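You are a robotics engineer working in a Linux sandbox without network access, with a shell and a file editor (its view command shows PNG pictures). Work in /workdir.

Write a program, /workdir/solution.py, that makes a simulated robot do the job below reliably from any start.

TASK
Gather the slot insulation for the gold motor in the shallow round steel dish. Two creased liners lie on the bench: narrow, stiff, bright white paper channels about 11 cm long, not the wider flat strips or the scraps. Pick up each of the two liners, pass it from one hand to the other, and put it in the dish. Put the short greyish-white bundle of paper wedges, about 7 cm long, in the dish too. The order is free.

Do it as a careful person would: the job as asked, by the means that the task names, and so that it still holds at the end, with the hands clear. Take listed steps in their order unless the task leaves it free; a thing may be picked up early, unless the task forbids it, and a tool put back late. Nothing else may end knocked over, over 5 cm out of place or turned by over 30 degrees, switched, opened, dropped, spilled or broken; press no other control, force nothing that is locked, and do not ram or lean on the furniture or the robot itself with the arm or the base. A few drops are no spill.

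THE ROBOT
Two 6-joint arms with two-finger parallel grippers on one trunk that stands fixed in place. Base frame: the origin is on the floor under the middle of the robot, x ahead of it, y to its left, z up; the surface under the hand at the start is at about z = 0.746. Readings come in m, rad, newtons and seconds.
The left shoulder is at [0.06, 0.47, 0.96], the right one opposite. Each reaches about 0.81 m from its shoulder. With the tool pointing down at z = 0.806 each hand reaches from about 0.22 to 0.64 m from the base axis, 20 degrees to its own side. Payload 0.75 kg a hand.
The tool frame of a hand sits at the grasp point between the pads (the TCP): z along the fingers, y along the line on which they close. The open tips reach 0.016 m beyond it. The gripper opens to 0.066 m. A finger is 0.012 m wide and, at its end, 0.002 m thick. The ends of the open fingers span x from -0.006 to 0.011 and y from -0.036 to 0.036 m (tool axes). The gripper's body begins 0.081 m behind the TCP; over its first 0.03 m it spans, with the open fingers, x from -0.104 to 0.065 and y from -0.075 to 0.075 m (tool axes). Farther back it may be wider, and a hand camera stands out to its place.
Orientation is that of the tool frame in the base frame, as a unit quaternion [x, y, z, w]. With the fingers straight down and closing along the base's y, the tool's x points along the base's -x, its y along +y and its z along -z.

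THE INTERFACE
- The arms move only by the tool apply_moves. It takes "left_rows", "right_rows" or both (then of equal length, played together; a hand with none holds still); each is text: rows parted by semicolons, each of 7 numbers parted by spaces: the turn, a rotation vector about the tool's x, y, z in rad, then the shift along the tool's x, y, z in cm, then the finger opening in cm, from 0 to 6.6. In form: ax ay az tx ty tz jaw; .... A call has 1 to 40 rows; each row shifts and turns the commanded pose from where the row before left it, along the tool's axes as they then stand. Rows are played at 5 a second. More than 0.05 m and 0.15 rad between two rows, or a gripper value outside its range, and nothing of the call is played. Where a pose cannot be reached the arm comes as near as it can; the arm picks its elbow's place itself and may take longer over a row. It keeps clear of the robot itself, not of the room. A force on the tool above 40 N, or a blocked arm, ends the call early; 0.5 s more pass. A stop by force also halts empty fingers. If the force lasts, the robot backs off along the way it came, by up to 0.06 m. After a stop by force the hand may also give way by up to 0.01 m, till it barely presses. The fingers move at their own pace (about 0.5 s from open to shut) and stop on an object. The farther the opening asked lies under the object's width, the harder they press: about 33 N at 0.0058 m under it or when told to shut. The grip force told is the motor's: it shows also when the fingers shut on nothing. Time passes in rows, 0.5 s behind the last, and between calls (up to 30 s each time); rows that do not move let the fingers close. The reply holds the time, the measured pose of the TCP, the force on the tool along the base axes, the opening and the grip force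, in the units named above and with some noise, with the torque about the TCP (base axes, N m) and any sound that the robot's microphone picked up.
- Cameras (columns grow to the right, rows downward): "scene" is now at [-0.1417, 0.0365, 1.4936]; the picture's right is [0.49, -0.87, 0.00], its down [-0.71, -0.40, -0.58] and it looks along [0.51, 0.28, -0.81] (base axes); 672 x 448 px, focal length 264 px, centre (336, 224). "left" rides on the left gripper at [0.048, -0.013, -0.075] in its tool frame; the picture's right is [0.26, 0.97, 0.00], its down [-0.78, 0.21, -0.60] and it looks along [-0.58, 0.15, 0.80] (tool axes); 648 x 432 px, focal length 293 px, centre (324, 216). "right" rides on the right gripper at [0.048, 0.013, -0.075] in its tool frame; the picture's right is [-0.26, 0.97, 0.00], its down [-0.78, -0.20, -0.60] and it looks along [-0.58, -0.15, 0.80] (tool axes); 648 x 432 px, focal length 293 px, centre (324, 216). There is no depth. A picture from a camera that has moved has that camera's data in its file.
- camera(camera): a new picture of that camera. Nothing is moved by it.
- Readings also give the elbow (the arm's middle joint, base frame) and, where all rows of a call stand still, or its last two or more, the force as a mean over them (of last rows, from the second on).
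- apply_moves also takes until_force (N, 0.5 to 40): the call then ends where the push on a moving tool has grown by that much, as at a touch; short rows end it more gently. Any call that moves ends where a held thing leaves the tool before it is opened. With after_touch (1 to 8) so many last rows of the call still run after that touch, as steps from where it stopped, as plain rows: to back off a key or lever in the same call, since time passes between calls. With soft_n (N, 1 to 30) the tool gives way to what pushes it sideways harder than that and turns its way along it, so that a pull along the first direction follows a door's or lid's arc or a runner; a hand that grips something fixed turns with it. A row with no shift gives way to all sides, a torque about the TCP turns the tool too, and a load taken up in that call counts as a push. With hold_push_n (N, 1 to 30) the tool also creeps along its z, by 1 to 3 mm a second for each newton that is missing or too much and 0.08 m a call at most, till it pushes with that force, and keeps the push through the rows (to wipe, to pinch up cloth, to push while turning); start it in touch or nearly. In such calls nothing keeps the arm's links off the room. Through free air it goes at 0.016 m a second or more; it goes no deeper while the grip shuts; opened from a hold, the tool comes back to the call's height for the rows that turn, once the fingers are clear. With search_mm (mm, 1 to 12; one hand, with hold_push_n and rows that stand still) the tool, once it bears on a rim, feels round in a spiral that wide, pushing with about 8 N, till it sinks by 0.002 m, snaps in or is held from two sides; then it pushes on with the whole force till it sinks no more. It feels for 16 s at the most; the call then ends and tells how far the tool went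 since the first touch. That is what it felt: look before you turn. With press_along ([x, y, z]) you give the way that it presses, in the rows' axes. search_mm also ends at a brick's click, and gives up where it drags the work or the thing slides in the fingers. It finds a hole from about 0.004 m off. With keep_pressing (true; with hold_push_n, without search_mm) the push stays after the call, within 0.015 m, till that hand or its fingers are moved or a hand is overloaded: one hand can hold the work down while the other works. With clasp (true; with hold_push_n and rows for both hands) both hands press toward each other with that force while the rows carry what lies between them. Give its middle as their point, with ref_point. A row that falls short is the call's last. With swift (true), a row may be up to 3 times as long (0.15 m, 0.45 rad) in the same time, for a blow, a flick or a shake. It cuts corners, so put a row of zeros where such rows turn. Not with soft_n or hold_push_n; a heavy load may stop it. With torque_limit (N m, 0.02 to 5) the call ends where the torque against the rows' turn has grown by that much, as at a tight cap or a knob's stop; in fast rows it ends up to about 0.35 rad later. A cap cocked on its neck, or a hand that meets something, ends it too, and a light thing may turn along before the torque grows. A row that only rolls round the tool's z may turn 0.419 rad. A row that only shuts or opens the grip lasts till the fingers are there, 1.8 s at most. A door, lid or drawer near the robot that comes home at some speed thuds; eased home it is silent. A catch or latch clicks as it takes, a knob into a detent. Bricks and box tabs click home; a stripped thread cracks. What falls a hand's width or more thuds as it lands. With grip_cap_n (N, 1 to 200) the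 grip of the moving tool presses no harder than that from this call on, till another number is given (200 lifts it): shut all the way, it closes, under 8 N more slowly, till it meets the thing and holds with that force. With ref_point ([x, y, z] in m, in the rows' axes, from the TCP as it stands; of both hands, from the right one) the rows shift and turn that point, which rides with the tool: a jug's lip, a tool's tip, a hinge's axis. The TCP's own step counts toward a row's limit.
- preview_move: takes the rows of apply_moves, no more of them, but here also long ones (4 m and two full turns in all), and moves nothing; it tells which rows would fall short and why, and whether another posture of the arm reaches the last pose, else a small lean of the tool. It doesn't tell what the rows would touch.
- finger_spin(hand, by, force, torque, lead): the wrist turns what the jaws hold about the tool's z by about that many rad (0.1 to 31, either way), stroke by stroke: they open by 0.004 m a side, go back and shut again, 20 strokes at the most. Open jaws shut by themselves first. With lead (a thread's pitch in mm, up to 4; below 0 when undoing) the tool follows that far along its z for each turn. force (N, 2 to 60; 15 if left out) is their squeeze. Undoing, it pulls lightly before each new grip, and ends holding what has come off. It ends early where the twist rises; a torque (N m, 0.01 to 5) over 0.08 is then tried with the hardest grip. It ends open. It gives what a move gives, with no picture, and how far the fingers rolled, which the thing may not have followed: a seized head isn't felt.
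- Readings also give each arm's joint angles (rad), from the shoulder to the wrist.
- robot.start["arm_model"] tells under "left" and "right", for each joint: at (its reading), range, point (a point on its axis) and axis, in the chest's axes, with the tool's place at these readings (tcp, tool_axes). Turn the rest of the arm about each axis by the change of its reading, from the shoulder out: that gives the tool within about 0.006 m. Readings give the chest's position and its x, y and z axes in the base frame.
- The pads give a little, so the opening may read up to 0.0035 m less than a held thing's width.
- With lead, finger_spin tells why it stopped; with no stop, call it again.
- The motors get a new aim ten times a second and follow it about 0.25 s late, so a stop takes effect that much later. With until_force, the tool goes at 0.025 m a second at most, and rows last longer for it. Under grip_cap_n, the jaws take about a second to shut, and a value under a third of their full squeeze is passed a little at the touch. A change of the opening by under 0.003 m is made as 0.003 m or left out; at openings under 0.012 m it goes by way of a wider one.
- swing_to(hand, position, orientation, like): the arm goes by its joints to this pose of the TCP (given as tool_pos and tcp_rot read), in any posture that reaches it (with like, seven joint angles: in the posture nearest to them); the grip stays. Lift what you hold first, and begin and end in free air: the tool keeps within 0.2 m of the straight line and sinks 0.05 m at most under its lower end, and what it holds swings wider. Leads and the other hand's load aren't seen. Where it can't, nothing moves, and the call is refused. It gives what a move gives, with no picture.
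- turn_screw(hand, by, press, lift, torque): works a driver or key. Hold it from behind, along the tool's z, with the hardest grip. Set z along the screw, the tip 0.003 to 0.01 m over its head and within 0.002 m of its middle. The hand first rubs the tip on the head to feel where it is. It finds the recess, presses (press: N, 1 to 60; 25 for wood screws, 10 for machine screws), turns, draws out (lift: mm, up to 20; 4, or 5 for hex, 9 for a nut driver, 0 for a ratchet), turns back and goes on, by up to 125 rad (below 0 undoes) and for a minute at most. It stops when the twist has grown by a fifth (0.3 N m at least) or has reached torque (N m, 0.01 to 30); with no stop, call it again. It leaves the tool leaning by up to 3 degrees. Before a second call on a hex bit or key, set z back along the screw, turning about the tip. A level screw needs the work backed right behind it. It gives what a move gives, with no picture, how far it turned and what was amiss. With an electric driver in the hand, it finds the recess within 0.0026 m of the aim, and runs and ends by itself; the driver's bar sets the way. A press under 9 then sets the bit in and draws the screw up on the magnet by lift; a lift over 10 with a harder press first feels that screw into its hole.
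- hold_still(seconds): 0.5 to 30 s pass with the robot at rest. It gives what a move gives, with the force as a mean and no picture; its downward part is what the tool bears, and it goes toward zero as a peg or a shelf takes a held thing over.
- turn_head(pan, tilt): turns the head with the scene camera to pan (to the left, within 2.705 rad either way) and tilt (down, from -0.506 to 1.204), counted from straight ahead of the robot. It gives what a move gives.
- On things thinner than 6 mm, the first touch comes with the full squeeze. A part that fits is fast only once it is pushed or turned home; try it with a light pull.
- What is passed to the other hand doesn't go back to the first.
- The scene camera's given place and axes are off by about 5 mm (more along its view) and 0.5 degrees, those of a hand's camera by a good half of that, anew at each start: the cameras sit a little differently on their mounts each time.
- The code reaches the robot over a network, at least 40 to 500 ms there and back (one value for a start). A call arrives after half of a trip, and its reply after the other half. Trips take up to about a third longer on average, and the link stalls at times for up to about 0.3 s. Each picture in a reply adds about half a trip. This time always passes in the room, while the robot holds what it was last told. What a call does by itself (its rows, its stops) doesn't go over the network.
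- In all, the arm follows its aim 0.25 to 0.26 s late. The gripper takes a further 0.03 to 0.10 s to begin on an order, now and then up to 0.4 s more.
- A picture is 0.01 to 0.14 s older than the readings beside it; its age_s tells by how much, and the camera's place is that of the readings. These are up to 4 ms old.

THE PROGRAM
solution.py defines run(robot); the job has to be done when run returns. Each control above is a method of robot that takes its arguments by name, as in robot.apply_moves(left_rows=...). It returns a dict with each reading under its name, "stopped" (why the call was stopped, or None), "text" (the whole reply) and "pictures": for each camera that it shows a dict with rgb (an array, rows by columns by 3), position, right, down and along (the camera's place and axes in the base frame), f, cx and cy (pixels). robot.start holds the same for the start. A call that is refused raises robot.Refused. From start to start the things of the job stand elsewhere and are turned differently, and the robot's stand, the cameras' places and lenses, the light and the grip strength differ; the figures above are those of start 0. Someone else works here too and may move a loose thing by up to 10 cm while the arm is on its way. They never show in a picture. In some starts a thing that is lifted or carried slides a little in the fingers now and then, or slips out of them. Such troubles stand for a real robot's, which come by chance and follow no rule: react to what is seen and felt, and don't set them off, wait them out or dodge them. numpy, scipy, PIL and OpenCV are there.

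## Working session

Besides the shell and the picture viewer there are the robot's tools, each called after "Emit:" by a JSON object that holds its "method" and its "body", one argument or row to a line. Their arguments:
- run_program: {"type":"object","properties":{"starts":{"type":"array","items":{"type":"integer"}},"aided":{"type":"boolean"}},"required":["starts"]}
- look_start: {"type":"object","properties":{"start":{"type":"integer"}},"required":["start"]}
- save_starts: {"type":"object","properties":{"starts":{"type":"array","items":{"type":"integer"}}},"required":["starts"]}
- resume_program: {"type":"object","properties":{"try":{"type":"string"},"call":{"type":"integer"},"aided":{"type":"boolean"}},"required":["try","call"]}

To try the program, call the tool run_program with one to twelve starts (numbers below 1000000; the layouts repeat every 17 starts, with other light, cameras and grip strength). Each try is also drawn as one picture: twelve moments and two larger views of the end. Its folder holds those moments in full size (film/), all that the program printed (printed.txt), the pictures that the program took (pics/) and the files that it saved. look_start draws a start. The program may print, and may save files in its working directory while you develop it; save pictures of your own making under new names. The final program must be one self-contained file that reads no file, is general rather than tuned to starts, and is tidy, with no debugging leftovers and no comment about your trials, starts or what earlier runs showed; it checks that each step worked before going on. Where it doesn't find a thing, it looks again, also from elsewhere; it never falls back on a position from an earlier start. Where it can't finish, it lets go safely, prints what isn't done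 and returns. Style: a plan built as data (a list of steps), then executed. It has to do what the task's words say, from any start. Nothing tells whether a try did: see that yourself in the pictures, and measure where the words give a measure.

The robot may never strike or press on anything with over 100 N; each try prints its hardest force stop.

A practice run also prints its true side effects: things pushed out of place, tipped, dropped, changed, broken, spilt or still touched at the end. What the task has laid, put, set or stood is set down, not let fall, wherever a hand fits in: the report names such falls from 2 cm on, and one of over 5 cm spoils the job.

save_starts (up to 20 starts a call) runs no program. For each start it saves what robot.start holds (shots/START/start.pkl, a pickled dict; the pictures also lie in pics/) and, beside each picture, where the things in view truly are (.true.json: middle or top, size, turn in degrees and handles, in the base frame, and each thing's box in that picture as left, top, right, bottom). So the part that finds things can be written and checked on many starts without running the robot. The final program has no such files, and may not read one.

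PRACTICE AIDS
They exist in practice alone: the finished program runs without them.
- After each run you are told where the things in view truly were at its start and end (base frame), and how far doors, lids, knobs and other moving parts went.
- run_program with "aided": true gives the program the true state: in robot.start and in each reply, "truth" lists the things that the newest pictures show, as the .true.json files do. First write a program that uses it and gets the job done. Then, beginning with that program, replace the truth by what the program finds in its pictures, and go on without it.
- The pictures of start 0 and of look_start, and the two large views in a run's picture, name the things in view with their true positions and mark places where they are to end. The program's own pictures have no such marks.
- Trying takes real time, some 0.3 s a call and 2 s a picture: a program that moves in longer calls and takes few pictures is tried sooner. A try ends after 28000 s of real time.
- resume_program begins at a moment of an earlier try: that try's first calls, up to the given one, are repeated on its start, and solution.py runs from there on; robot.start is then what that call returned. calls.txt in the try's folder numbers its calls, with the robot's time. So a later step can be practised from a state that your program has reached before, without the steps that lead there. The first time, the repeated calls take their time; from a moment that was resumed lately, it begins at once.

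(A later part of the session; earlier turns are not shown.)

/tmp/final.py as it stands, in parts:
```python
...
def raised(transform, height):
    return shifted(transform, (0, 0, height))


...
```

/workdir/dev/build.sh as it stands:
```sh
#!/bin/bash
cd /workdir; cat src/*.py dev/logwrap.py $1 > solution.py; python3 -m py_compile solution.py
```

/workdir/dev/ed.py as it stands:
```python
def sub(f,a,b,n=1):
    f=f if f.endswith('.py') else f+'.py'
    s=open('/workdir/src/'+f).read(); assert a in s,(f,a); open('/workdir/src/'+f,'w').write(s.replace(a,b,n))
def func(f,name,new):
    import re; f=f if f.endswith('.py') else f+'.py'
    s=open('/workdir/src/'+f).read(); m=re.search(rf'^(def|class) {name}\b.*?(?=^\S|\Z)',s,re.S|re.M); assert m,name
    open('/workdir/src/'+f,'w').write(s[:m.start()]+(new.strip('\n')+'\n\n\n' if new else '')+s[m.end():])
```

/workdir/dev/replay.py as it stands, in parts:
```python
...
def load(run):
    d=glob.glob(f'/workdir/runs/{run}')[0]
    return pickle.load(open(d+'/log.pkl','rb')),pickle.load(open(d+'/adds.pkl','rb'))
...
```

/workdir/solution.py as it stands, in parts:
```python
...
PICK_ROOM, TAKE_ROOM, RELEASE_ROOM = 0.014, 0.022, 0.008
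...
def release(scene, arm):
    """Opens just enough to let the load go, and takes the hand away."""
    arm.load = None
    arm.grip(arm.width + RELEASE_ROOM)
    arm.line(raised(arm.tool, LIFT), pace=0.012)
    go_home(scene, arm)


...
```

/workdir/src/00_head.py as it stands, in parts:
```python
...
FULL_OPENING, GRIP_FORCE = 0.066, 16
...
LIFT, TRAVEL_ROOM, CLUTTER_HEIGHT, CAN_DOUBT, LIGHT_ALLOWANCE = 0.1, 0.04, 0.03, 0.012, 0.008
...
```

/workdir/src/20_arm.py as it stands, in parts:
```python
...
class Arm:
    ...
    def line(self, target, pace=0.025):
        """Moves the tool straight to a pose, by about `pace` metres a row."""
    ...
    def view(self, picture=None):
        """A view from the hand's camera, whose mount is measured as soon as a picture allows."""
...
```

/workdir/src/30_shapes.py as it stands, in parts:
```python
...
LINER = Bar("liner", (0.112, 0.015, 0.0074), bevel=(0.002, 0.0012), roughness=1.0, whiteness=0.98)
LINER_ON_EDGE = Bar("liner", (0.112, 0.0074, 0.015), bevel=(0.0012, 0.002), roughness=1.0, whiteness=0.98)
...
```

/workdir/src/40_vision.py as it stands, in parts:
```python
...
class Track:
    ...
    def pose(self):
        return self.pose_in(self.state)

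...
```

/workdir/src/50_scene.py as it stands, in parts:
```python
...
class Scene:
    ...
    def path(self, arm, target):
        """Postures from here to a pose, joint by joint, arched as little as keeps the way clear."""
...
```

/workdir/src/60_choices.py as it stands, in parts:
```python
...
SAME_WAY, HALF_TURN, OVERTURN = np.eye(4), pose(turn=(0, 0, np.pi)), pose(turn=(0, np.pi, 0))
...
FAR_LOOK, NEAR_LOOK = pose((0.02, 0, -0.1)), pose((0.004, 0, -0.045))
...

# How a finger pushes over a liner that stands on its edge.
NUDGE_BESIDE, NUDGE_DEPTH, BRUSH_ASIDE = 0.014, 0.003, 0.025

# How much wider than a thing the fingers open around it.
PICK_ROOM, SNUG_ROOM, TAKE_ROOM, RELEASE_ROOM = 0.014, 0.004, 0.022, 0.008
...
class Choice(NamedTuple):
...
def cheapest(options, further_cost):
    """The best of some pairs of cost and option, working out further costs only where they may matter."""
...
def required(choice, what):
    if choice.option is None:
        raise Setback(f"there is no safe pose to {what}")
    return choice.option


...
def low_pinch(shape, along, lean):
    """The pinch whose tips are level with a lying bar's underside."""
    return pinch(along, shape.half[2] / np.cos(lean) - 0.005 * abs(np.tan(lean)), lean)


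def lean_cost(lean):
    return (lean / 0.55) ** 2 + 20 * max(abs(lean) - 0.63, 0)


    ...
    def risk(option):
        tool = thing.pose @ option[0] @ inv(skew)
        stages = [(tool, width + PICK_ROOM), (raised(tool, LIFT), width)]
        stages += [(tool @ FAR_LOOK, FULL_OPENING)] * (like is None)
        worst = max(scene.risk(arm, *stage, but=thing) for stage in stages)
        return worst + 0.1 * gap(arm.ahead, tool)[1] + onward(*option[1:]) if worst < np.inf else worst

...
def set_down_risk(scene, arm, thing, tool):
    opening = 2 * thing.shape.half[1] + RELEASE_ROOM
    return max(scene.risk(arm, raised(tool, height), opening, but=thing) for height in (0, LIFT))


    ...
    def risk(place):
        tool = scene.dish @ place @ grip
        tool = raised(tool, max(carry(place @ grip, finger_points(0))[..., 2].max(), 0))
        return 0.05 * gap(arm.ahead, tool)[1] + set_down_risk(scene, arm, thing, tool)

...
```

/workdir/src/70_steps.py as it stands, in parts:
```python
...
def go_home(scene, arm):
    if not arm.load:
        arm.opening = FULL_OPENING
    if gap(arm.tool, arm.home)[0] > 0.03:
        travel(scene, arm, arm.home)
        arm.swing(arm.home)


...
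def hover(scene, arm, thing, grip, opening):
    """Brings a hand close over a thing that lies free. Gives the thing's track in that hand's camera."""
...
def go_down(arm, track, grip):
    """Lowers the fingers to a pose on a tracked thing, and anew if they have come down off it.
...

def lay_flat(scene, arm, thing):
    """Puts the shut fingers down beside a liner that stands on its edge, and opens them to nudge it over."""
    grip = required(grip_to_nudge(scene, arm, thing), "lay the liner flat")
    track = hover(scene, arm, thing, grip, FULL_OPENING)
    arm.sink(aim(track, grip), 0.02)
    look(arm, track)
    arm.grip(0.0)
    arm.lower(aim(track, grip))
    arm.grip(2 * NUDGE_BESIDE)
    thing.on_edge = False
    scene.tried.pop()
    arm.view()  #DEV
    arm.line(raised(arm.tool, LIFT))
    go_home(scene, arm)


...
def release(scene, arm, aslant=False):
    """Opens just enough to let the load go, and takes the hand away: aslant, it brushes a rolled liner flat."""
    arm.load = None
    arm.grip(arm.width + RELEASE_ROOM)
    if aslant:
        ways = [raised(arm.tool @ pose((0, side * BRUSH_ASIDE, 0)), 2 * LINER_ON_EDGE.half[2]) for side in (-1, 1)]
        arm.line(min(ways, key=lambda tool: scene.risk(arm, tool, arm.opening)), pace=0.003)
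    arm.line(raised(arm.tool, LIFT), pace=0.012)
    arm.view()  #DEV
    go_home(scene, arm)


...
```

```bash
cd /workdir && python3 - <<'E'
import sys; sys.path.insert(0,'dev')
from ed import *
sub('60_choices','''# How a finger pushes over a liner that stands on its edge.
NUDGE_BESIDE, NUDGE_DEPTH, BRUSH_ASIDE = 0.014, 0.003, 0.025
''','''# How far rising fingers move aside to tip over a liner that stands on its edge between them.
BRUSH_ASIDE = 0.025
''')
func('60_choices','grip_to_nudge','''
def grip_to_brush(scene, arm, thing):
    """Where open fingers best stand around a liner that is on its edge."""
    options = [(lean_cost(lean), end @ low_pinch(LINER, 0, lean))
               for lean in PICK_LEANS for end in (SAME_WAY, HALF_TURN)]
    return cheapest(options, lambda grip: max(set_down_risk(scene, arm, thing, thing.pose @ grip),
                                              scene.risk(arm, thing.pose @ grip @ FAR_LOOK, FULL_OPENING)))
''')
func('70_steps','lay_flat','''
def brush_over(scene, arm):
    """Moves the fingers up aslant, so that a liner that stands on its edge between them tips over."""
    ways = [raised(arm.tool @ pose((0, side * BRUSH_ASIDE, 0)), 2 * LINER_ON_EDGE.half[2]) for side in (-1, 1)]
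    arm.line(min(ways, key=lambda tool: scene.risk(arm, raised(tool, 0.01), arm.opening)), pace=0.003)
    arm.view()  #DEV


def lay_flat(scene, arm, thing):
    """Goes down around a liner that stands on its edge, and brushes it over."""
    grip = required(grip_to_brush(scene, arm, thing), "lay the liner flat")
    go_down(arm, hover(scene, arm, thing, grip, opening=2 * LINER_ON_EDGE.half[1] + PICK_ROOM), grip)
    brush_over(scene, arm)
    thing.on_edge = False
    scene.tried.pop()
    arm.line(raised(arm.tool, LIFT))
    go_home(scene, arm)
''')
sub('70_steps','''        ways = [raised(arm.tool @ pose((0, side * BRUSH_ASIDE, 0)), 2 * LINER_ON_EDGE.half[2]) for side in (-1, 1)]
        arm.line(min(ways, key=lambda tool: scene.risk(arm, tool, arm.opening)), pace=0.003)
    arm.line(raised(arm.tool, LIFT), pace=0.012)''','''        brush_over(scene, arm)
    arm.line(raised(arm.tool, LIFT), pace=0.012)''')
sub('80_plan','grip_to_nudge','grip_to_brush')
E
grep -n "brush_over" -A4 src/70_steps.py | head -40
```

```text
212:def brush_over(scene, arm):
213-    """Moves the fingers up aslant, so that a liner that stands on its edge between them tips over."""
214-    ways = [raised(arm.tool @ pose((0, side * BRUSH_ASIDE, 0)), 2 * LINER_ON_EDGE.half[2]) for side in (-1, 1)]
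215-    arm.line(min(ways, key=lambda tool: scene.risk(arm, raised(tool, 0.01), arm.opening)), pace=0.003)
216-    arm.view()  #DEV
--
223:    brush_over(scene, arm)
224-    thing.on_edge = False
225-    scene.tried.pop()
226-    arm.line(raised(arm.tool, LIFT))
227-    go_home(scene, arm)
--
311:        brush_over(scene, arm)
312-    arm.line(raised(arm.tool, LIFT), pace=0.012)
313-    arm.view()  #DEV
314-    go_home(scene, arm)
315-
```

```bash
cd /workdir && python3 - <<'E'
import sys; sys.path.insert(0,'dev')
from ed import *
sub('70_steps','scene.risk(arm, raised(tool, 0.01), arm.opening)','scene.risk(arm, tool, arm.opening)')
E
grep -n "NUDGE\|nudge" src/*; bash dev/build.sh dev/x_edge.py && tail -3 solution.py
```

```text
    raise Setback('stood on its edge')
hand_over.__name__ = 'hand_over'
CHOOSERS[hand_over] = CHOOSERS[_hand_over]
```

Emit:
{"method": "run_program", "body": {
  "starts": [560518,20,11,4]
}}

```text
start 560518: the program ran to its end; ended at 673 s after 305 calls; force stops 0; side effects: liner went back to the first hand; liner went back to the first hand; picture: runs/080_start560518/film.png
truly, at the start (base frame, m): creased slot liner middle [0.398, 0.083, 0.744], turned 101.0 degrees; steel parts dish middle [0.482, -0.049, 0.761], turned 80.0 degrees; creased slot liner middle [0.24, 0.034, 0.744], turned -138.0 degrees; short wedge bundle middle [0.417, -0.188, 0.747], turned 85.0 degrees; paper scrap middle [0.535, 0.167, 0.742], turned 85.0 degrees; open varnish can middle [0.552, -0.308, 0.825], turned 105.0 degrees; paper scrap middle [0.586, -0.118, 0.741], turned 85.0 degrees; red wire offcut middle [0.631, -0.174, 0.742], turned 85.0 degrees; paper offcut middle [0.608, -0.092, 0.741], its own corners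 [[0.595, -0.084, 0.74], [0.595, -0.1, 0.74], [0.621, -0.099, 0.74], [0.62, -0.083, 0.74]], 100% lying open; white wire offcut middle [0.516, -0.425, 0.742], turned 85.0 degrees; flat steel bar middle [0.577, -0.414, 0.746], turned 139.0 degrees; flat liner blank middle [0.401, -0.553, 0.741], its own corners [[0.425, -0.499, 0.74], [0.391, -0.495, 0.74], [0.377, -0.606, 0.74], [0.41, -0.61, 0.741]], 100% lying open
truly, at the end (base frame, m): creased slot liner middle [0.492, -0.044, 0.758], turned 41.0 degrees; steel parts dish middle [0.482, -0.049, 0.761], turned 80.0 degrees; creased slot liner middle [0.478, -0.053, 0.763], turned -47.0 degrees; short wedge bundle middle [0.479, -0.049, 0.774], turned 167.0 degrees; flat liner blank middle [0.401, -0.553, 0.741], its own corners [[0.425, -0.499, 0.74], [0.391, -0.495, 0.74], [0.377, -0.606, 0.74], [0.41, -0.61, 0.741]], 100% lying open; wooden tamping stick middle [0.513, -0.56, 0.747], turned 69.0 degrees; open varnish can middle [0.552, -0.308, 0.825], turned 105.0 degrees; white wire offcut middle [0.516, -0.425, 0.742], turned 85.0 degrees; flat liner blank middle [0.388, -0.687, 0.741], its own corners [[0.407, -0.632, 0.74], [0.373, -0.631, 0.74], [0.369, -0.742, 0.74], [0.403, -0.744, 0.74]], 100% lying open; flat steel bar middle [0.577, -0.414, 0.746], turned 139.0 degrees
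width 0.0062
Setback in hand_over: stood on its edge
Setback in pick_up: the liner stands on its edge
width 0.0071
Setback in hand_over: stood on its edge
Both liners and the wedge bundle are in the dish.

start 20: the program ran to its end; ended at 731 s after 334 calls; force stops 0; side effects: none; picture: runs/080_start20/film.png
truly, at the start (base frame, m): creased slot liner middle [0.357, 0.262, 0.744], turned -147.0 degrees; steel parts dish middle [0.52, 0.125, 0.762], turned -10.0 degrees; creased slot liner middle [0.352, 0.055, 0.744], turned -82.0 degrees; short wedge bundle middle [0.42, -0.115, 0.748], turned 89.0 degrees; paper scrap middle [0.539, 0.44, 0.742], turned 89.0 degrees; blue sleeve offcut middle [0.593, 0.382, 0.743], turned 89.0 degrees; paper scrap middle [0.512, 0.247, 0.742], turned 89.0 degrees; open varnish can middle [0.563, -0.225, 0.826], turned 109.0 degrees; paper scrap middle [0.583, -0.033, 0.741], turned 89.0 degrees; paper offcut middle [0.603, -0.005, 0.741], its own corners [[0.589, 0.001, 0.741], [0.591, -0.015, 0.741], [0.617, -0.012, 0.741], [0.615, 0.004, 0.741]], 100% lying open; red wire offcut middle [0.633, -0.086, 0.742], turned 89.0 degrees; paper scrap middle [0.738, 0.531, 0.741], turned 89.0 degrees; white wire offcut middle [0.535, -0.345, 0.742], turned 89.0 degrees; flat steel bar middle [0.595, -0.328, 0.746], turned 143.0 degrees
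truly, at the end (base frame, m): creased slot liner middle [0.523, 0.126, 0.764], turned -35.0 degrees; steel parts dish middle [0.52, 0.125, 0.762], turned -10.0 degrees; creased slot liner middle [0.52, 0.121, 0.758], turned -149.0 degrees; short wedge bundle middle [0.52, 0.131, 0.774], turned -146.0 degrees; flat liner blank middle [0.429, -0.48, 0.741], its own corners [[0.449, -0.425, 0.741], [0.415, -0.423, 0.741], [0.409, -0.535, 0.741], [0.443, -0.537, 0.741]], 100% lying open; flat liner blank middle [0.426, -0.615, 0.741], its own corners [[0.442, -0.558, 0.741], [0.408, -0.559, 0.741], [0.411, -0.671, 0.741], [0.445, -0.67, 0.741]], 100% lying open; wooden tamping stick middle [0.541, -0.479, 0.748], turned 73.0 degrees; white wire offcut middle [0.535, -0.345, 0.742], turned 89.0 degrees; open varnish can middle [0.563, -0.225, 0.826], turned 109.0 degrees; flux tin lid middle [0.656, -0.59, 0.795], turned -111.0 degrees
width 0.0068
Setback in hand_over: there is no clear way for the right hand
Setback in pick_up: the liner stands on its edge
Setback in pick_up: the liner stands on its edge
Setback in hand_over: the right hand does not reach that far
Both liners and the wedge bundle are in the dish.

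start 11: the program ran to its end; ended at 475 s after 235 calls; force stops 0; side effects: none; picture: runs/080_start11/film.png
truly, at the start (base frame, m): creased slot liner middle [0.498, 0.074, 0.757], turned 101.0 degrees; steel parts dish middle [0.581, -0.058, 0.775], turned 80.0 degrees; creased slot liner middle [0.34, 0.025, 0.757], turned -138.0 degrees; short wedge bundle middle [0.517, -0.197, 0.761], turned 85.0 degrees; open varnish can middle [0.652, -0.317, 0.839], turned 105.0 degrees; paper scrap middle [0.685, -0.127, 0.754], turned 85.0 degrees
truly, at the end (base frame, m): creased slot liner middle [0.575, -0.058, 0.789], turned -51.0 degrees; steel parts dish middle [0.581, -0.058, 0.775], turned 80.0 degrees; creased slot liner middle [0.592, -0.072, 0.771], turned -51.0 degrees; short wedge bundle middle [0.566, -0.065, 0.777], turned 133.0 degrees; flat liner blank middle [0.5, -0.562, 0.754], its own corners [[0.524, -0.508, 0.754], [0.491, -0.504, 0.754], [0.476, -0.615, 0.754], [0.51, -0.62, 0.754]], 100% lying open; flat liner blank middle [0.488, -0.696, 0.754], its own corners [[0.507, -0.641, 0.754], [0.473, -0.64, 0.754], [0.469, -0.752, 0.754], [0.503, -0.753, 0.754]], 100% lying open; wooden tamping stick middle [0.612, -0.569, 0.761], turned 69.0 degrees; white wire offcut middle [0.616, -0.434, 0.755], turned 85.0 degrees; open varnish can middle [0.652, -0.317, 0.839], turned 105.0 degrees
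Setback in hand_over: the right hand does not reach that far
width 0.0069
Setback in hand_over: stood on its edge
Both liners and the wedge bundle are in the dish.

start 4: the program ran to its end; ended at 394 s after 176 calls; force stops 0; side effects: none; picture: runs/080_start4/film.png
truly, at the start (base frame, m): creased slot liner middle [0.241, 0.123, 0.745], turned -5.0 degrees; steel parts dish middle [0.473, 0.001, 0.762], turned 161.0 degrees; creased slot liner middle [0.238, -0.048, 0.745], turned 77.0 degrees; short wedge bundle middle [0.432, -0.173, 0.748], turned 91.0 degrees; open varnish can middle [0.58, -0.276, 0.826], turned 111.0 degrees; white wire offcut middle [0.558, -0.397, 0.742], turned 91.0 degrees; red wire offcut middle [0.643, -0.135, 0.743], turned 91.0 degrees; flat steel bar middle [0.617, -0.378, 0.746], turned 145.0 degrees; flat liner blank middle [0.458, -0.537, 0.741], its own corners [[0.476, -0.481, 0.741], [0.442, -0.481, 0.741], [0.44, -0.593, 0.741], [0.474, -0.593, 0.741]], 100% lying open; wooden tamping stick middle [0.57, -0.532, 0.748], turned 76.0 degrees; cotton tape bobbin middle [0.739, -0.39, 0.777], turned 51.0 degrees
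truly, at the end (base frame, m): creased slot liner middle [0.474, 0.008, 0.763], turned 134.0 degrees; steel parts dish middle [0.473, 0.001, 0.762], turned 161.0 degrees; creased slot liner middle [0.462, -0.001, 0.758], turned -152.0 degrees; short wedge bundle middle [0.47, 0.002, 0.775], turned 136.0 degrees; flat liner blank middle [0.458, -0.537, 0.741], its own corners [[0.476, -0.481, 0.741], [0.442, -0.481, 0.741], [0.44, -0.593, 0.741], [0.474, -0.593, 0.741]], 100% lying open; wooden tamping stick middle [0.57, -0.532, 0.748], turned 76.0 degrees; flat liner blank middle [0.461, -0.672, 0.741], its own corners [[0.474, -0.615, 0.741], [0.44, -0.618, 0.741], [0.448, -0.729, 0.741], [0.482, -0.727, 0.741]], 100% lying open; white wire offcut middle [0.558, -0.397, 0.742], turned 91.0 degrees; open varnish can middle [0.58, -0.276, 0.826], turned 111.0 degrees
width 0.0
Setback in hand_over: hook missed
Setback in hand_over: the left arm fell short
Both liners and the wedge bundle are in the dish.
```

```bash
cd /workdir && for s in 560518 20; do echo == $s; grep -A17 "lay_flat" runs/080_start$s/notes.txt | cut -c1-150; done; grep -B8 -A6 "fell short" runs/080_start4/notes.txt | cut -c1-150
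```

```text
== 560518
 77 180s lay_flat right 0
 78 travel right arch 0.0 off [-2.1 -0.1 -3.6] [ 49.4 -62.4  99.8  13.4  39.9 138.9]
 79 #10 liner NO 0.49 d [-5.1  8.8 -3.8] r [0.  0.  4.7] skew [ 0.  -0.3 -1.2] sz [-0.1 -0. ] play [-0.  0. -0.]
 79 #11 liner ok 0.99 d [ 1.  14.9 17.5] r [ 0.1 -0.   4.7] skew [ 0.  -1.  -1.2] sz [-0.   2.1] play [-0.1  0.   0.1]
 81 #12 liner ok 0.98 d [0.1 5.8 7.1] r [-0.   0.6  5.2] skew [-0.6 -3.6 -1.1] sz [-0.5  5.4] play [ 0.1 -0.2 -0.1]
 84 #13 liner ok 0.95 d [3.5 4.3 8. ] r [-0.2  0.2  5.9] skew [-2.6 -4.  -1.3] sz [-0.6  5.1] play [ 0.1 -1.6  0.3]
 91 lower [-1.  -0.5 -1.3] lag 0.0 Fz 6.7 5.3
 92 #14 liner ok 0.96 d [5.1 5.7 7.7] r [ 0.2 -0.3  5.4] skew [-3.5 -2.9 -2.3] sz [-0.7  5.6] play [-0.4 -0.9 -0.4]
 92 touch [-2.6 -2.1  1. ] grip [ 0. 16.  0.]
 96 travel right arch 0.0 off [ 1.1 -0.1  0.8] [ -0.  -95.5  92.4   0.   92.8  -0.1]
 97 230s confirm
 99 231s survey
101 survey 0 dish [478.9 -49.7 752.3] can [ 542.9 -305.7  740.3] [ 323.1 -112.1] [236.4  31.3] [ 416.8 -189.7]
101 plan 0 2.89
101 plan 1 3.49
101 plan 2 1.91
101 234s pick_up right 0
102 travel right arch 0.0 off [-0.7  1.   1.5] [ 51.7 -57.1  90.1  11.8  43.5 143.7]
== 20
 62 149s lay_flat left 0
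 64 travel left arch 0.0 off [-0.6  0.1 -1.8] [-59.7 -40.8  60.9   4.2  63.2 148.4]
 65 #10 liner ok 0.58 d [-3.2  2.   7.6] r [-0.   0.1  1.4] skew [-0.1  0.5 -0.4] sz [0.1 0. ] play [0.  0.  0.1]
 65 #11 liner ok 0.99 d [-3.   5.6  6.4] r [-0.1 -0.2  1.4] skew [-0.3 -0.5 -0.4] sz [-0.2  2.7] play [0. 0. 0.]
 67 #12 liner ok 0.99 d [-0.   4.9  6.2] r [ 0.1 -0.3  1.5] skew [ 0.2  0.8 -0. ] sz [-0.5  4.3] play [-0.3  0.1 -0. ]
 70 #13 liner ok 0.98 d [1.5 4.6 5.8] r [ 0.2 -0.5  1.4] skew [ 0.6  1.6 -0.1] sz [-0.5  5. ] play [-0.4  0.1 -0.2]
 77 lower [ 0.1  0.7 -0.1] lag 0.0 Fz 5.4 5.4
 78 #14 liner ok 0.97 d [2.2 4.5 5.6] r [ 0.5 -0.8  1.2] skew [ 0.8  2.  -0.3] sz [-0.4  5.5] play [-0.5  0.1 -0.4]
 78 touch [ 0.9  0.3 -0.2] grip [-12.6   0.  179.6]
 83 travel left arch 0.0 off [ 1.1 -0.4  0.9] [ -0.2 -95.6  92.6   0.1  92.6   0.1]
 84 206s confirm
 86 207s survey
 88 survey 0 dish [513.7 121.8 753.1] can [ 561.7 -238.2  739.7] [341.5  13.6] [349.8 256.5] [ 419.5 -120.8]
 88 plan 0 2.4
 88 plan 1 7.64
 88 plan 2 6.79
 88 209s pick_up right 0
 89 travel right arch 0.08 off [ 0.2 -0.2 -0.2] [ 54.  -29.1  38.8   0.   80.3 -96.6]
--
 99 246s lay_flat left 0
101 travel left arch 0.0 off [-1.4  0.8 -2.9] [-59.8 -40.7  61.    4.3  63.2 148. ]
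102 #17 liner ok 0.59 d [-3.9  2.3  7.6] r [-0.1  0.1  1.4] skew [-0.1  0.4 -0.4] sz [0.1 0. ] play [0.  0.  0.1]
102 #18 liner ok 1.0 d [-4.3  6.7  6.5] r [ 0.  -0.4  1.4] skew [-0.  -1.1 -0.4] sz [-0.2  2.7] play [0. 0. 0.]
104 #19 liner ok 0.98 d [-0.7  5.6  5.8] r [ 0.3 -0.6  1.6] skew [0.4 0.5 0.1] sz [-0.5  4.2] play [-0.4  0.1 -0.1]
107 #20 liner ok 0.99 d [0.5 5.3 5.6] r [ 0.4 -0.8  1.5] skew [0.6 1.1 0. ] sz [-0.5  4.8] play [-0.3  0.  -0.2]
114 lower [ 0.4 -0.2 -0.3] lag 0.0 Fz 5.4 5.4
115 #21 liner ok 0.96 d [1.2 5.1 5.4] r [ 0.7 -0.9  1.4] skew [ 0.8  1.6 -0.1] sz [-0.4  5.2] play [-0.4  0.1 -0.3]
115 touch [ 0.2 -0.2  0.1] grip [-12.6   0.  179.6]
120 travel left arch 0.0 off [-0.1  0.3  0.3] [  0.1 -95.5  92.5   0.   93.1   0.4]
121 303s confirm
123 304s survey
125 survey 0 dish [513.8 121.9 753.1] can [ 561.8 -238.1  739.7] [330.6   5.6] [349.9 256.5] [ 419.5 -120.8]
125 plan 0 2.35
125 plan 1 7.65
125 plan 2 6.77
125 307s pick_up right 0
126 travel right arch 0.0 off [-0.2  0.4  0.5] [ 61.7 -33.3  46.7   8.2  76.4  89.3]
 85 #17 liner ok 0.98 d [ 4.   1.8 -5.3] r [-1.  -0.6  5.2] skew [ 0.3 -0.4 -1.9] sz [-0.2  0.8] play [ 0.1 -0.2  0.2]
 89 lower [ 0.3 -0.6  0.2] lag 0.0 Fz 7.4 5.8
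 90 #18 liner ok 0.97 d [ 4.2  1.7 -5.1] r [-1.7 -0.6  5. ] skew [ 0.4 -0.5 -2.1] sz [-0.2  0.6] play [ 0.1 -0.2  0. ]
 90 touch [-0.5  0.5 -0.1] grip [6. 0. 0.]
 95 lower [ 0.6 -0.3  1.4] lag 4.32 Fz 9.9 5.8
 95 set [-0.2  0.7 -1.4]
 96 closed left 14.1 14.7
 97 233s hand_over right 0
 98 SETBACK the left arm fell short
 98 238s withdraw
102 243s survey
104 survey 0 dish [468.5  -1.7 752.3] can [ 563.1 -273.5  750. ] [ 429.4 -175.6]
104 plan 0 2.47
104 plan 2 2.13
104 244s hand_over right 0
```

```bash
cd /workdir && ls runs/080_start20 | head -80 | tr '\n' ' '; ls runs/080_start20/pics | grep png | tr '\n' ' '; cat dev/mont.py; cat dev/logwrap.py
```

```text
adds.pkl calls.txt film film.png log.pkl notes.txt ov001.jpg ov002.jpg ov003.jpg ov004.jpg ov005.jpg ov006.jpg ov007.jpg ov008.jpg ov009.jpg ov010.jpg ov011.jpg ov012.jpg ov013.jpg ov014.jpg ov015.jpg ov016.jpg ov017.jpg ov018.jpg ov019.jpg ov020.jpg ov021.jpg ov022.jpg ov023.jpg ov024.jpg ov025.jpg ov026.jpg ov027.jpg ov028.jpg ov029.jpg ov030.jpg ov031.jpg ov032.jpg ov033.jpg ov034.jpg ov035.jpg ov036.jpg ov037.jpg ov038.jpg ov039.jpg ov040.jpg ov041.jpg ov042.jpg ov043.jpg ov044.jpg ov045.jpg ov046.jpg ov047.jpg ov048.jpg ov049.jpg ov050.jpg ov051.jpg ov052.jpg ov053.jpg ov054.jpg ov055.jpg pics printed.txt solution.py 000_left.png 000_right.png 000_scene.png 002_left.png 004_right.png 006_scene.png 009_right.png 011_right.png 016_right.png 027_right.png 035_left.png 039_left.png 041_left.png 063_scene.png 066_right.png 076_scene.png 080_left.png 082_left.png 085_left.png 094_left.png 097_left.png 104_scene.png 106_scene.png 109_right.png 119_scene.png 123_left.png 125_left.png 128_left.png 137_left.png 139_left.png 146_scene.png 148_scene.png 151_right.png 153_right.png 156_right.png 162_right.png 170_left.png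 172_left.png 176_left.png 185_left.png 186_left.png 188_left.png 190_left.png 199_left.png 203_left.png 205_left.png 208_left.png 215_left.png 222_right.png 233_scene.png 234_left.png 239_scene.png 243_right.png 245_right.png 249_right.png 260_right.png 261_right.png 263_right.png 265_right.png 292_right.png 296_right.png 299_right.png 302_right.png 310_right.png 332_right.png 337_left.png 339_left.png 342_left.png 350_left.png 354_left.png 356_left.png 358_left.png 367_left.png 371_scene.png import sys
from PIL import Image,ImageDraw
def mont(fs,out='pics/v.png',cols=2,sc=1):
    w,h=int(672*sc),int(448*sc)
    im=Image.new('RGB',(w*cols,h*((len(fs)+cols-1)//cols)))
    for i,f in enumerate(fs):
        a=Image.open(f).convert('RGB');a=a.resize((int(a.width*sc),int(a.height*sc)),Image.LANCZOS);ImageDraw.Draw(a).text((3,3),'/'.join(f.split('/')[-3:]),fill=(255,255,0));im.paste(a,(w*(i%cols),h*(i//cols)))
    im.save(out)
if __name__=='__main__': mont(sys.argv[3:],cols=int(sys.argv[1]),sc=float(sys.argv[2]))


import pickle as _pickle, time as _time, sys as _sys, copy as _copy
_run = run; _adds = []; _log = []; _notes = []
def note(*a):
    with np.printoptions(precision=1, suppress=True, linewidth=200):
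        _notes.append(f'{len(_log) - 1:3} ' + ' '.join(str(round(float(x), 2) if isinstance(x, (float, np.floating)) else x) for x in a))
def overlay(tr, text=''):
    view, support, state, doubt, n = tr.trace
    im = view.rgb[..., ::-1].astype(np.uint8).copy(); im[..., 0] = np.where(view.shown < .5, np.minimum(im[..., 0].astype(int) + 40, 255), im[..., 0])
    ms = tr.matches; tr.matches = ms[:n]; m, _ = tr.expect(state, view); tr.matches = ms
    for u in m.pixels.clip(-999, 999): cv2.circle(im, tuple((u * 16).round().astype(int)), 18, (0, 0, 255), -1, cv2.LINE_AA, 4)
    cv2.putText(im, f'{text} {support:.2f}', (5, im.shape[0] - 8), 0, .8, (0, 255, 255), 2); return im
def describe(t, seen):
    view, support, state, doubt, n = t.trace
    return (t.shape.name[:5], "ok" if seen else "NO", support, "d", state[:3] * 1e3, "r", np.degrees(state[3:6]), "skew", np.degrees(state[6:9]), "sz", state[9:11] * 100, "play", state[-3:] * 1e3)
_vinit = View.__init__
def _vi(s, picture, arm=None, *a, **k):
    _vinit(s, picture, arm, *a, **k)
    s.meta = arm and dict(call=len(_log) - 1, side=arm.side, mount=arm.mount, mount_error=arm.mount_error, mount_support=arm.mount_support, width=arm.width, load=arm.load and (arm.load.shape.name, arm.load.grip))
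View.__init__ = _vi
_tadd = Track.add
def _ta(t, view, *a, **k):
    first = not hasattr(t, 'number')
    if first: t.number = len(_adds); t.doubt0 = t.doubt.copy()
    seen = _tadd(t, view, *a, **k)
    callers = [_sys._getframe(i).f_code.co_name for i in (1, 2, 3)]
    if view.meta and 'dish_among' not in callers:
        _adds.append(dict(track=t.number, shape=t.shape.name, guess=t.guess, doubt=t.doubt0, args=(a, k), callers=callers, seen=seen, state=t.trace[2], support=t.trace[1], **view.meta))
        cv2.imwrite(f"ov{len(_adds):03}.jpg", overlay(t, f"{len(_adds)} {view.meta['side']}"))
        note(f"#{len(_adds)}", *describe(t, seen))
    return seen
Track.add = _ta
class _Logged:
    def __init__(s, robot):
        s._r = robot; s.Refused = robot.Refused; s.start = robot.start; _log.append(('start', {}, robot.start))
    def __getattr__(s, name):
        def call(**k):
            try: r = getattr(s._r, name)(**k)
            except s.Refused as e:
                _log.append((name, k, str(e))); raise
            _log.append((name, k, r)); return r
        return call
def run(robot):
    del _adds[:], _log[:], _notes[:]
    try: _run(_Logged(robot))
    finally:
        _pickle.dump(_log, open('log.pkl', 'wb')); _pickle.dump(_adds, open('adds.pkl', 'wb')); open('notes.txt', 'w').write('\n'.join(_notes) + '\n')
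```

```bash
cd /workdir && python3 dev/mont.py 2 0.8 runs/080_start20/pics/{094,097,137,139}_left.png; python3 - <<'E'
import pickle
L=pickle.load(open('/workdir/runs/080_start20/log.pkl','rb'))
for i in (77,79,114,116):
    r=L[i][2]; print(i,L[i][0],r['left_tool_pos'],r['left_ft_force'],r['left_grip_width'])
E
```

```text
77 apply_moves [0.3391, 0.0213, 0.7601] [-9.4, 13.2, 5.4] 0.0223
79 apply_moves [0.3539, 0.0404, 0.7788] [10.8, -17.5, -6.8] 0.0223
114 apply_moves [0.3388, 0.0209, 0.7596] [-7.4, 14.1, 5.4] 0.0209
116 apply_moves [0.3264, 0.0001, 0.7748] [-8.3, 18.0, 3.4] 0.0209
```

View /workdir/pics/v.png

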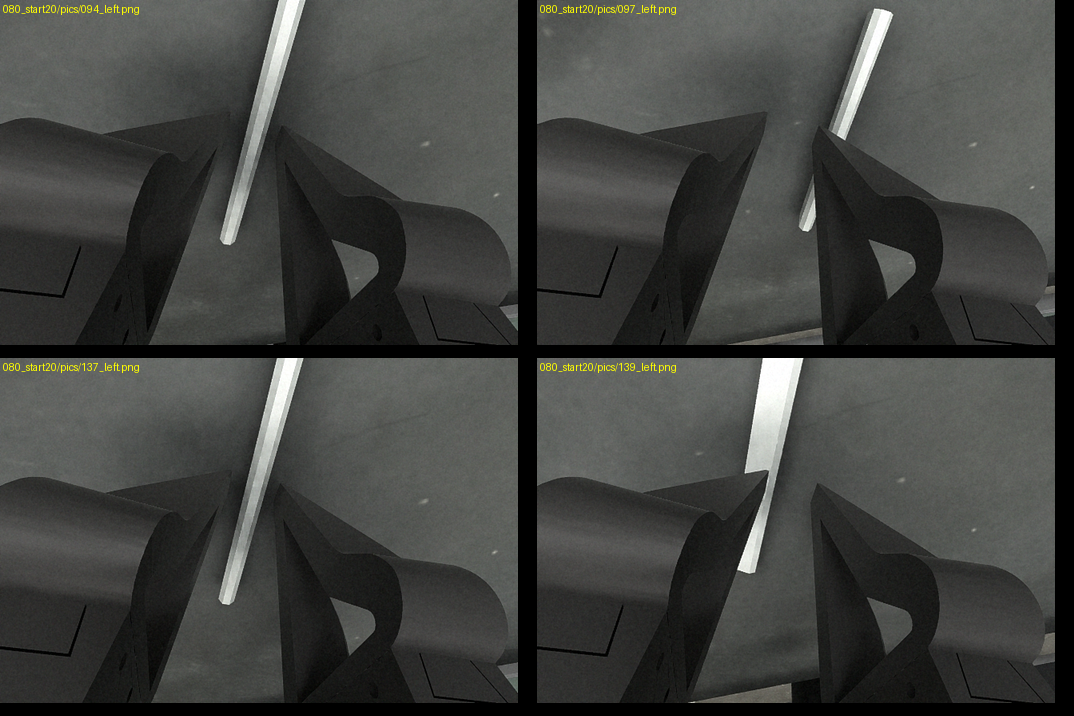

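```bash
cd /workdir && python3 - <<'E'
import sys; sys.path.insert(0,'dev')
from ed import *
func('70_steps','brush_over','''
def brush_over(scene, arm, thing):
    """Moves the fingers aside and a little up, so that a liner that stands on its edge between them tips over."""
    ways = [raised(arm.tool @ pose((0, side * BRUSH_ASIDE, 0)), BRUSH_RISE) for side in (-1, 1)]
    arm.line(min(ways, key=lambda tool: scene.risk(arm, tool, arm.opening, but=thing)), pace=0.003)
    arm.view()  #DEV
''')
sub('70_steps','    brush_over(scene, arm)\n    thing.on_edge','    brush_over(scene, arm, thing)\n    thing.on_edge')
sub('70_steps','''    arm.load = None
    arm.grip(arm.width + RELEASE_ROOM)
    if aslant:
        brush_over(scene, arm)
''','''    thing, arm.load = arm.load, None
    arm.grip(arm.width + RELEASE_ROOM)
    if aslant:
        brush_over(scene, arm, thing)
''')
sub('60_choices','''# How far rising fingers move aside to tip over a liner that stands on its edge between them.
BRUSH_ASIDE = 0.025
''','''# How the fingers move to tip over a liner that stands on its edge between them.
BRUSH_ASIDE, BRUSH_RISE = 0.025, 0.008
''')
E
bash dev/build.sh dev/x_edge.py && tail -1 solution.py
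```

```text
CHOOSERS[hand_over] = CHOOSERS[_hand_over]
```

Emit:
{"method": "run_program", "body": {
  "starts": [560518,20,11,37,28,3]
}}

```text
start 560518: the program ran to its end; ended at 960 s after 370 calls; force stops 0; side effects: liner went back to the first hand; picture: runs/081_start560518/film.png
truly, at the start (base frame, m): creased slot liner middle [0.398, 0.083, 0.744], turned 101.0 degrees; steel parts dish middle [0.482, -0.049, 0.761], turned 80.0 degrees; creased slot liner middle [0.24, 0.034, 0.744], turned -138.0 degrees; short wedge bundle middle [0.417, -0.188, 0.747], turned 85.0 degrees; paper scrap middle [0.535, 0.167, 0.742], turned 85.0 degrees; open varnish can middle [0.552, -0.308, 0.825], turned 105.0 degrees; paper scrap middle [0.586, -0.118, 0.741], turned 85.0 degrees; red wire offcut middle [0.631, -0.174, 0.742], turned 85.0 degrees; paper offcut middle [0.608, -0.092, 0.741], its own corners [[0.595, -0.084, 0.74], [0.595, -0.1, 0.74], [0.621, -0.099, 0.74], [0.62, -0.083, 0.74]], 100% lying open; white wire offcut middle [0.516, -0.425, 0.742], turned 85.0 degrees; flat steel bar middle [0.577, -0.414, 0.746], turned 139.0 degrees; flat liner blank middle [0.401, -0.553, 0.741], its own corners [[0.425, -0.499, 0.74], [0.391, -0.495, 0.74], [0.377, -0.606, 0.74], [0.41, -0.61, 0.741]], 100% lying open
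truly, at the end (base frame, m): creased slot liner middle [0.487, -0.04, 0.758], turned 40.0 degrees; steel parts dish middle [0.482, -0.049, 0.761], turned 80.0 degrees; creased slot liner middle [0.291, 0.044, 0.748], turned -28.0 degrees; short wedge bundle middle [0.48, -0.05, 0.767], turned 166.0 degrees; flat liner blank middle [0.388, -0.687, 0.741], its own corners [[0.407, -0.632, 0.74], [0.373, -0.631, 0.74], [0.369, -0.742, 0.74], [0.403, -0.744, 0.74]], 100% lying open; flat liner blank middle [0.401, -0.553, 0.741], its own corners [[0.425, -0.499, 0.74], [0.391, -0.495, 0.74], [0.377, -0.606, 0.74], [0.41, -0.61, 0.741]], 100% lying open; wooden tamping stick middle [0.513, -0.56, 0.747], turned 69.0 degrees
width 0.0065
Setback in hand_over: stood on its edge
Setback in pick_up: the liner stands on its edge
width 0.0071
Setback in hand_over: stood on its edge
Not done: a liner is not in the dish; a liner was not passed over.

start 20: the program ran to its end; ended at 514 s after 252 calls; force stops 0; side effects: none; picture: runs/081_start20/film.png
truly, at the start (base frame, m): creased slot liner middle [0.357, 0.262, 0.744], turned -147.0 degrees; steel parts dish middle [0.52, 0.125, 0.762], turned -10.0 degrees; creased slot liner middle [0.352, 0.055, 0.744], turned -82.0 degrees; short wedge bundle middle [0.42, -0.115, 0.748], turned 89.0 degrees; paper scrap middle [0.539, 0.44, 0.742], turned 89.0 degrees; blue sleeve offcut middle [0.593, 0.382, 0.743], turned 89.0 degrees; paper scrap middle [0.512, 0.247, 0.742], turned 89.0 degrees; open varnish can middle [0.563, -0.225, 0.826], turned 109.0 degrees; paper scrap middle [0.583, -0.033, 0.741], turned 89.0 degrees; paper offcut middle [0.603, -0.005, 0.741], its own corners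 [[0.589, 0.001, 0.741], [0.591, -0.015, 0.741], [0.617, -0.012, 0.741], [0.615, 0.004, 0.741]], 100% lying open; red wire offcut middle [0.633, -0.086, 0.742], turned 89.0 degrees; paper scrap middle [0.738, 0.531, 0.741], turned 89.0 degrees; white wire offcut middle [0.535, -0.345, 0.742], turned 89.0 degrees; flat steel bar middle [0.595, -0.328, 0.746], turned 143.0 degrees
truly, at the end (base frame, m): creased slot liner middle [0.521, 0.123, 0.764], turned -41.0 degrees; steel parts dish middle [0.52, 0.125, 0.762], turned -10.0 degrees; creased slot liner middle [0.527, 0.136, 0.758], turned -109.0 degrees; short wedge bundle middle [0.517, 0.125, 0.774], turned -152.0 degrees; flat liner blank middle [0.429, -0.48, 0.741], its own corners [[0.449, -0.425, 0.741], [0.415, -0.423, 0.741], [0.409, -0.535, 0.741], [0.443, -0.537, 0.741]], 100% lying open; flat liner blank middle [0.426, -0.615, 0.741], its own corners [[0.442, -0.558, 0.741], [0.408, -0.559, 0.741], [0.411, -0.671, 0.741], [0.445, -0.67, 0.741]], 100% lying open; wooden tamping stick middle [0.541, -0.479, 0.748], turned 73.0 degrees; white wire offcut middle [0.535, -0.345, 0.742], turned 89.0 degrees; open varnish can middle [0.563, -0.225, 0.826], turned 109.0 degrees; flux tin lid middle [0.656, -0.59, 0.795], turned -111.0 degrees
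width 0.0068
Setback in hand_over: stood on its edge
width 0.0
Setback in hand_over: hook missed
Both liners and the wedge bundle are in the dish.

start 11: the program ran to its end; ended at 457 s after 227 calls; force stops 0; side effects: none; picture: runs/081_start11/film.png
truly, at the start (base frame, m): creased slot liner middle [0.498, 0.074, 0.757], turned 101.0 degrees; steel parts dish middle [0.581, -0.058, 0.775], turned 80.0 degrees; creased slot liner middle [0.34, 0.025, 0.757], turned -138.0 degrees; short wedge bundle middle [0.517, -0.197, 0.761], turned 85.0 degrees; open varnish can middle [0.652, -0.317, 0.839], turned 105.0 degrees; paper scrap middle [0.685, -0.127, 0.754], turned 85.0 degrees
truly, at the end (base frame, m): creased slot liner middle [0.569, -0.041, 0.775], turned -53.0 degrees; steel parts dish middle [0.581, -0.058, 0.775], turned 80.0 degrees; creased slot liner middle [0.589, -0.066, 0.771], turned -57.0 degrees; short wedge bundle middle [0.587, -0.049, 0.778], turned 127.0 degrees; flat liner blank middle [0.5, -0.562, 0.754], its own corners [[0.524, -0.508, 0.754], [0.491, -0.504, 0.754], [0.476, -0.615, 0.754], [0.51, -0.62, 0.754]], 100% lying open; flat liner blank middle [0.488, -0.696, 0.754], its own corners [[0.507, -0.641, 0.754], [0.473, -0.64, 0.754], [0.469, -0.752, 0.754], [0.503, -0.753, 0.754]], 100% lying open; wooden tamping stick middle [0.612, -0.569, 0.761], turned 69.0 degrees; white wire offcut middle [0.616, -0.434, 0.755], turned 85.0 degrees; open varnish can middle [0.652, -0.317, 0.839], turned 105.0 degrees
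Setback in hand_over: the right hand does not reach that far
width 0.0069
Setback in hand_over: stood on its edge
Both liners and the wedge bundle are in the dish.

start 37: the program ran to its end; ended at 874 s after 367 calls; force stops 0; side effects: none; picture: runs/081_start37/film.png
truly, at the start (base frame, m): creased slot liner middle [0.357, 0.262, 0.751], turned -147.0 degrees; steel parts dish middle [0.52, 0.125, 0.768], turned -10.0 degrees; creased slot liner middle [0.352, 0.055, 0.751], turned -82.0 degrees; short wedge bundle middle [0.42, -0.115, 0.754], turned 89.0 degrees; open varnish can middle [0.563, -0.225, 0.832], turned 109.0 degrees; paper offcut middle [0.603, -0.005, 0.748], its own corners [[0.589, 0.001, 0.747], [0.591, -0.015, 0.747], [0.617, -0.012, 0.747], [0.615, 0.004, 0.747]], 100% lying open; paper scrap middle [0.583, -0.033, 0.748], turned 89.0 degrees
truly, at the end (base frame, m): creased slot liner middle [0.508, 0.135, 0.764], turned -41.0 degrees; steel parts dish middle [0.519, 0.125, 0.768], turned -15.0 degrees; creased slot liner middle [0.52, 0.125, 0.771], turned 37.0 degrees; short wedge bundle middle [0.519, 0.124, 0.782], turned -152.0 degrees; flat liner blank middle [0.426, -0.615, 0.748], its own corners [[0.442, -0.558, 0.747], [0.408, -0.559, 0.747], [0.411, -0.671, 0.747], [0.445, -0.67, 0.747]], 100% lying open; flat liner blank middle [0.429, -0.48, 0.748], its own corners [[0.449, -0.425, 0.747], [0.415, -0.423, 0.747], [0.409, -0.535, 0.747], [0.443, -0.537, 0.748]], 100% lying open
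width 0.007
Setback in hand_over: there is no clear way for the right hand
Setback in pick_up: the liner stands on its edge
Setback in hand_over: stopped in row 11 (right hand): the held thing left the tool; the commanded pose is now the measured one
Setback in hand_over: the right hand does not reach that far
Setback in put_in_dish: the dish is not where the right hand looked for it
Setback in hand_over: stopped in row 6 (left hand): the held thing left the tool; the commanded pose is now the measured one
Both liners and the wedge bundle are in the dish.

start 28: the program ran to its end; ended at 640 s after 301 calls; force stops 0; side effects: liner went back to the first hand; liner went back to the first hand; picture: runs/081_start28/film.png
truly, at the start (base frame, m): creased slot liner middle [0.398, 0.083, 0.751], turned 101.0 degrees; steel parts dish middle [0.482, -0.049, 0.768], turned 80.0 degrees; creased slot liner middle [0.24, 0.034, 0.751], turned -138.0 degrees; short wedge bundle middle [0.417, -0.188, 0.754], turned 85.0 degrees; open varnish can middle [0.552, -0.308, 0.832], turned 105.0 degrees; paper scrap middle [0.586, -0.118, 0.748], turned 85.0 degrees; red wire offcut middle [0.631, -0.174, 0.749], turned 85.0 degrees; paper offcut middle [0.608, -0.092, 0.748], its own corners [[0.595, -0.084, 0.748], [0.595, -0.1, 0.748], [0.621, -0.099, 0.748], [0.62, -0.083, 0.748]], 100% lying open; white wire offcut middle [0.516, -0.425, 0.749], turned 85.0 degrees; flat steel bar middle [0.577, -0.414, 0.753], turned 139.0 degrees; flat liner blank middle [0.401, -0.553, 0.748], its own corners [[0.425, -0.499, 0.748], [0.391, -0.495, 0.748], [0.377, -0.606, 0.748], [0.41, -0.61, 0.748]], 100% lying open
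truly, at the end (base frame, m): creased slot liner middle [0.487, -0.037, 0.765], turned 54.0 degrees; steel parts dish middle [0.482, -0.049, 0.768], turned 80.0 degrees; creased slot liner middle [0.479, -0.041, 0.772], turned 132.0 degrees; short wedge bundle middle [0.483, -0.063, 0.776], turned 136.0 degrees; flat liner blank middle [0.401, -0.553, 0.748], its own corners [[0.425, -0.499, 0.748], [0.391, -0.495, 0.748], [0.377, -0.606, 0.748], [0.41, -0.61, 0.748]], 100% lying open; wooden tamping stick middle [0.513, -0.56, 0.754], turned 69.0 degrees; open varnish can middle [0.552, -0.308, 0.832], turned 105.0 degrees; white wire offcut middle [0.516, -0.425, 0.749], turned 85.0 degrees; flat liner blank middle [0.388, -0.687, 0.748], its own corners [[0.407, -0.632, 0.748], [0.373, -0.631, 0.748], [0.369, -0.742, 0.748], [0.403, -0.744, 0.748]], 100% lying open; flat steel bar middle [0.577, -0.414, 0.753], turned 139.0 degrees; flux tin lid middle [0.619, -0.679, 0.802], turned -115.0 degrees
width 0.0067
Setback in hand_over: stood on its edge
Setback in pick_up: the liner stands on its edge
width 0.0054
Setback in hand_over: stood on its edge
Both liners and the wedge bundle are in the dish.

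start 3: the program ran to its end; ended at 670 s after 306 calls; force stops 0; side effects: liner went back to the first hand; picture: runs/081_start3/film.png
truly, at the start (base frame, m): creased slot liner middle [0.357, 0.262, 0.761], turned -147.0 degrees; steel parts dish middle [0.52, 0.125, 0.778], turned -10.0 degrees; creased slot liner middle [0.352, 0.055, 0.761], turned -82.0 degrees; short wedge bundle middle [0.42, -0.115, 0.764], turned 89.0 degrees; open varnish can middle [0.563, -0.225, 0.842], turned 109.0 degrees; paper scrap middle [0.583, -0.033, 0.758], turned 89.0 degrees; paper offcut middle [0.603, -0.005, 0.758], its own corners [[0.589, 0.001, 0.758], [0.591, -0.015, 0.758], [0.617, -0.012, 0.758], [0.615, 0.004, 0.758]], 100% lying open; red wire offcut middle [0.633, -0.086, 0.759], turned 89.0 degrees; paper scrap middle [0.539, 0.44, 0.759], turned 89.0 degrees; white wire offcut middle [0.535, -0.345, 0.759], turned 89.0 degrees; flat steel bar middle [0.595, -0.328, 0.763], turned 143.0 degrees
truly, at the end (base frame, m): creased slot liner middle [0.519, 0.126, 0.774], turned -40.0 degrees; steel parts dish middle [0.52, 0.125, 0.778], turned -10.0 degrees; creased slot liner middle [0.507, 0.136, 0.775], turned 142.0 degrees; short wedge bundle middle [0.505, 0.118, 0.786], turned -148.0 degrees; flat liner blank middle [0.429, -0.48, 0.758], its own corners [[0.449, -0.425, 0.758], [0.415, -0.423, 0.758], [0.409, -0.535, 0.758], [0.443, -0.537, 0.758]], 100% lying open; flat liner blank middle [0.426, -0.615, 0.758], its own corners [[0.442, -0.558, 0.758], [0.408, -0.559, 0.758], [0.411, -0.671, 0.758], [0.445, -0.67, 0.758]], 100% lying open; wooden tamping stick middle [0.541, -0.479, 0.764], turned 73.0 degrees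; white wire offcut middle [0.535, -0.345, 0.759], turned 89.0 degrees; open varnish can middle [0.563, -0.225, 0.842], turned 109.0 degrees; flux tin lid middle [0.656, -0.59, 0.812], turned -111.0 degrees; flat steel bar middle [0.595, -0.328, 0.763], turned 143.0 degrees
width 0.0069
Setback in hand_over: stood on its edge
Setback in hand_over: the right hand does not reach that far
Setback in pick_up: the liner stands on its edge
Both liners and the wedge bundle are in the dish.
```

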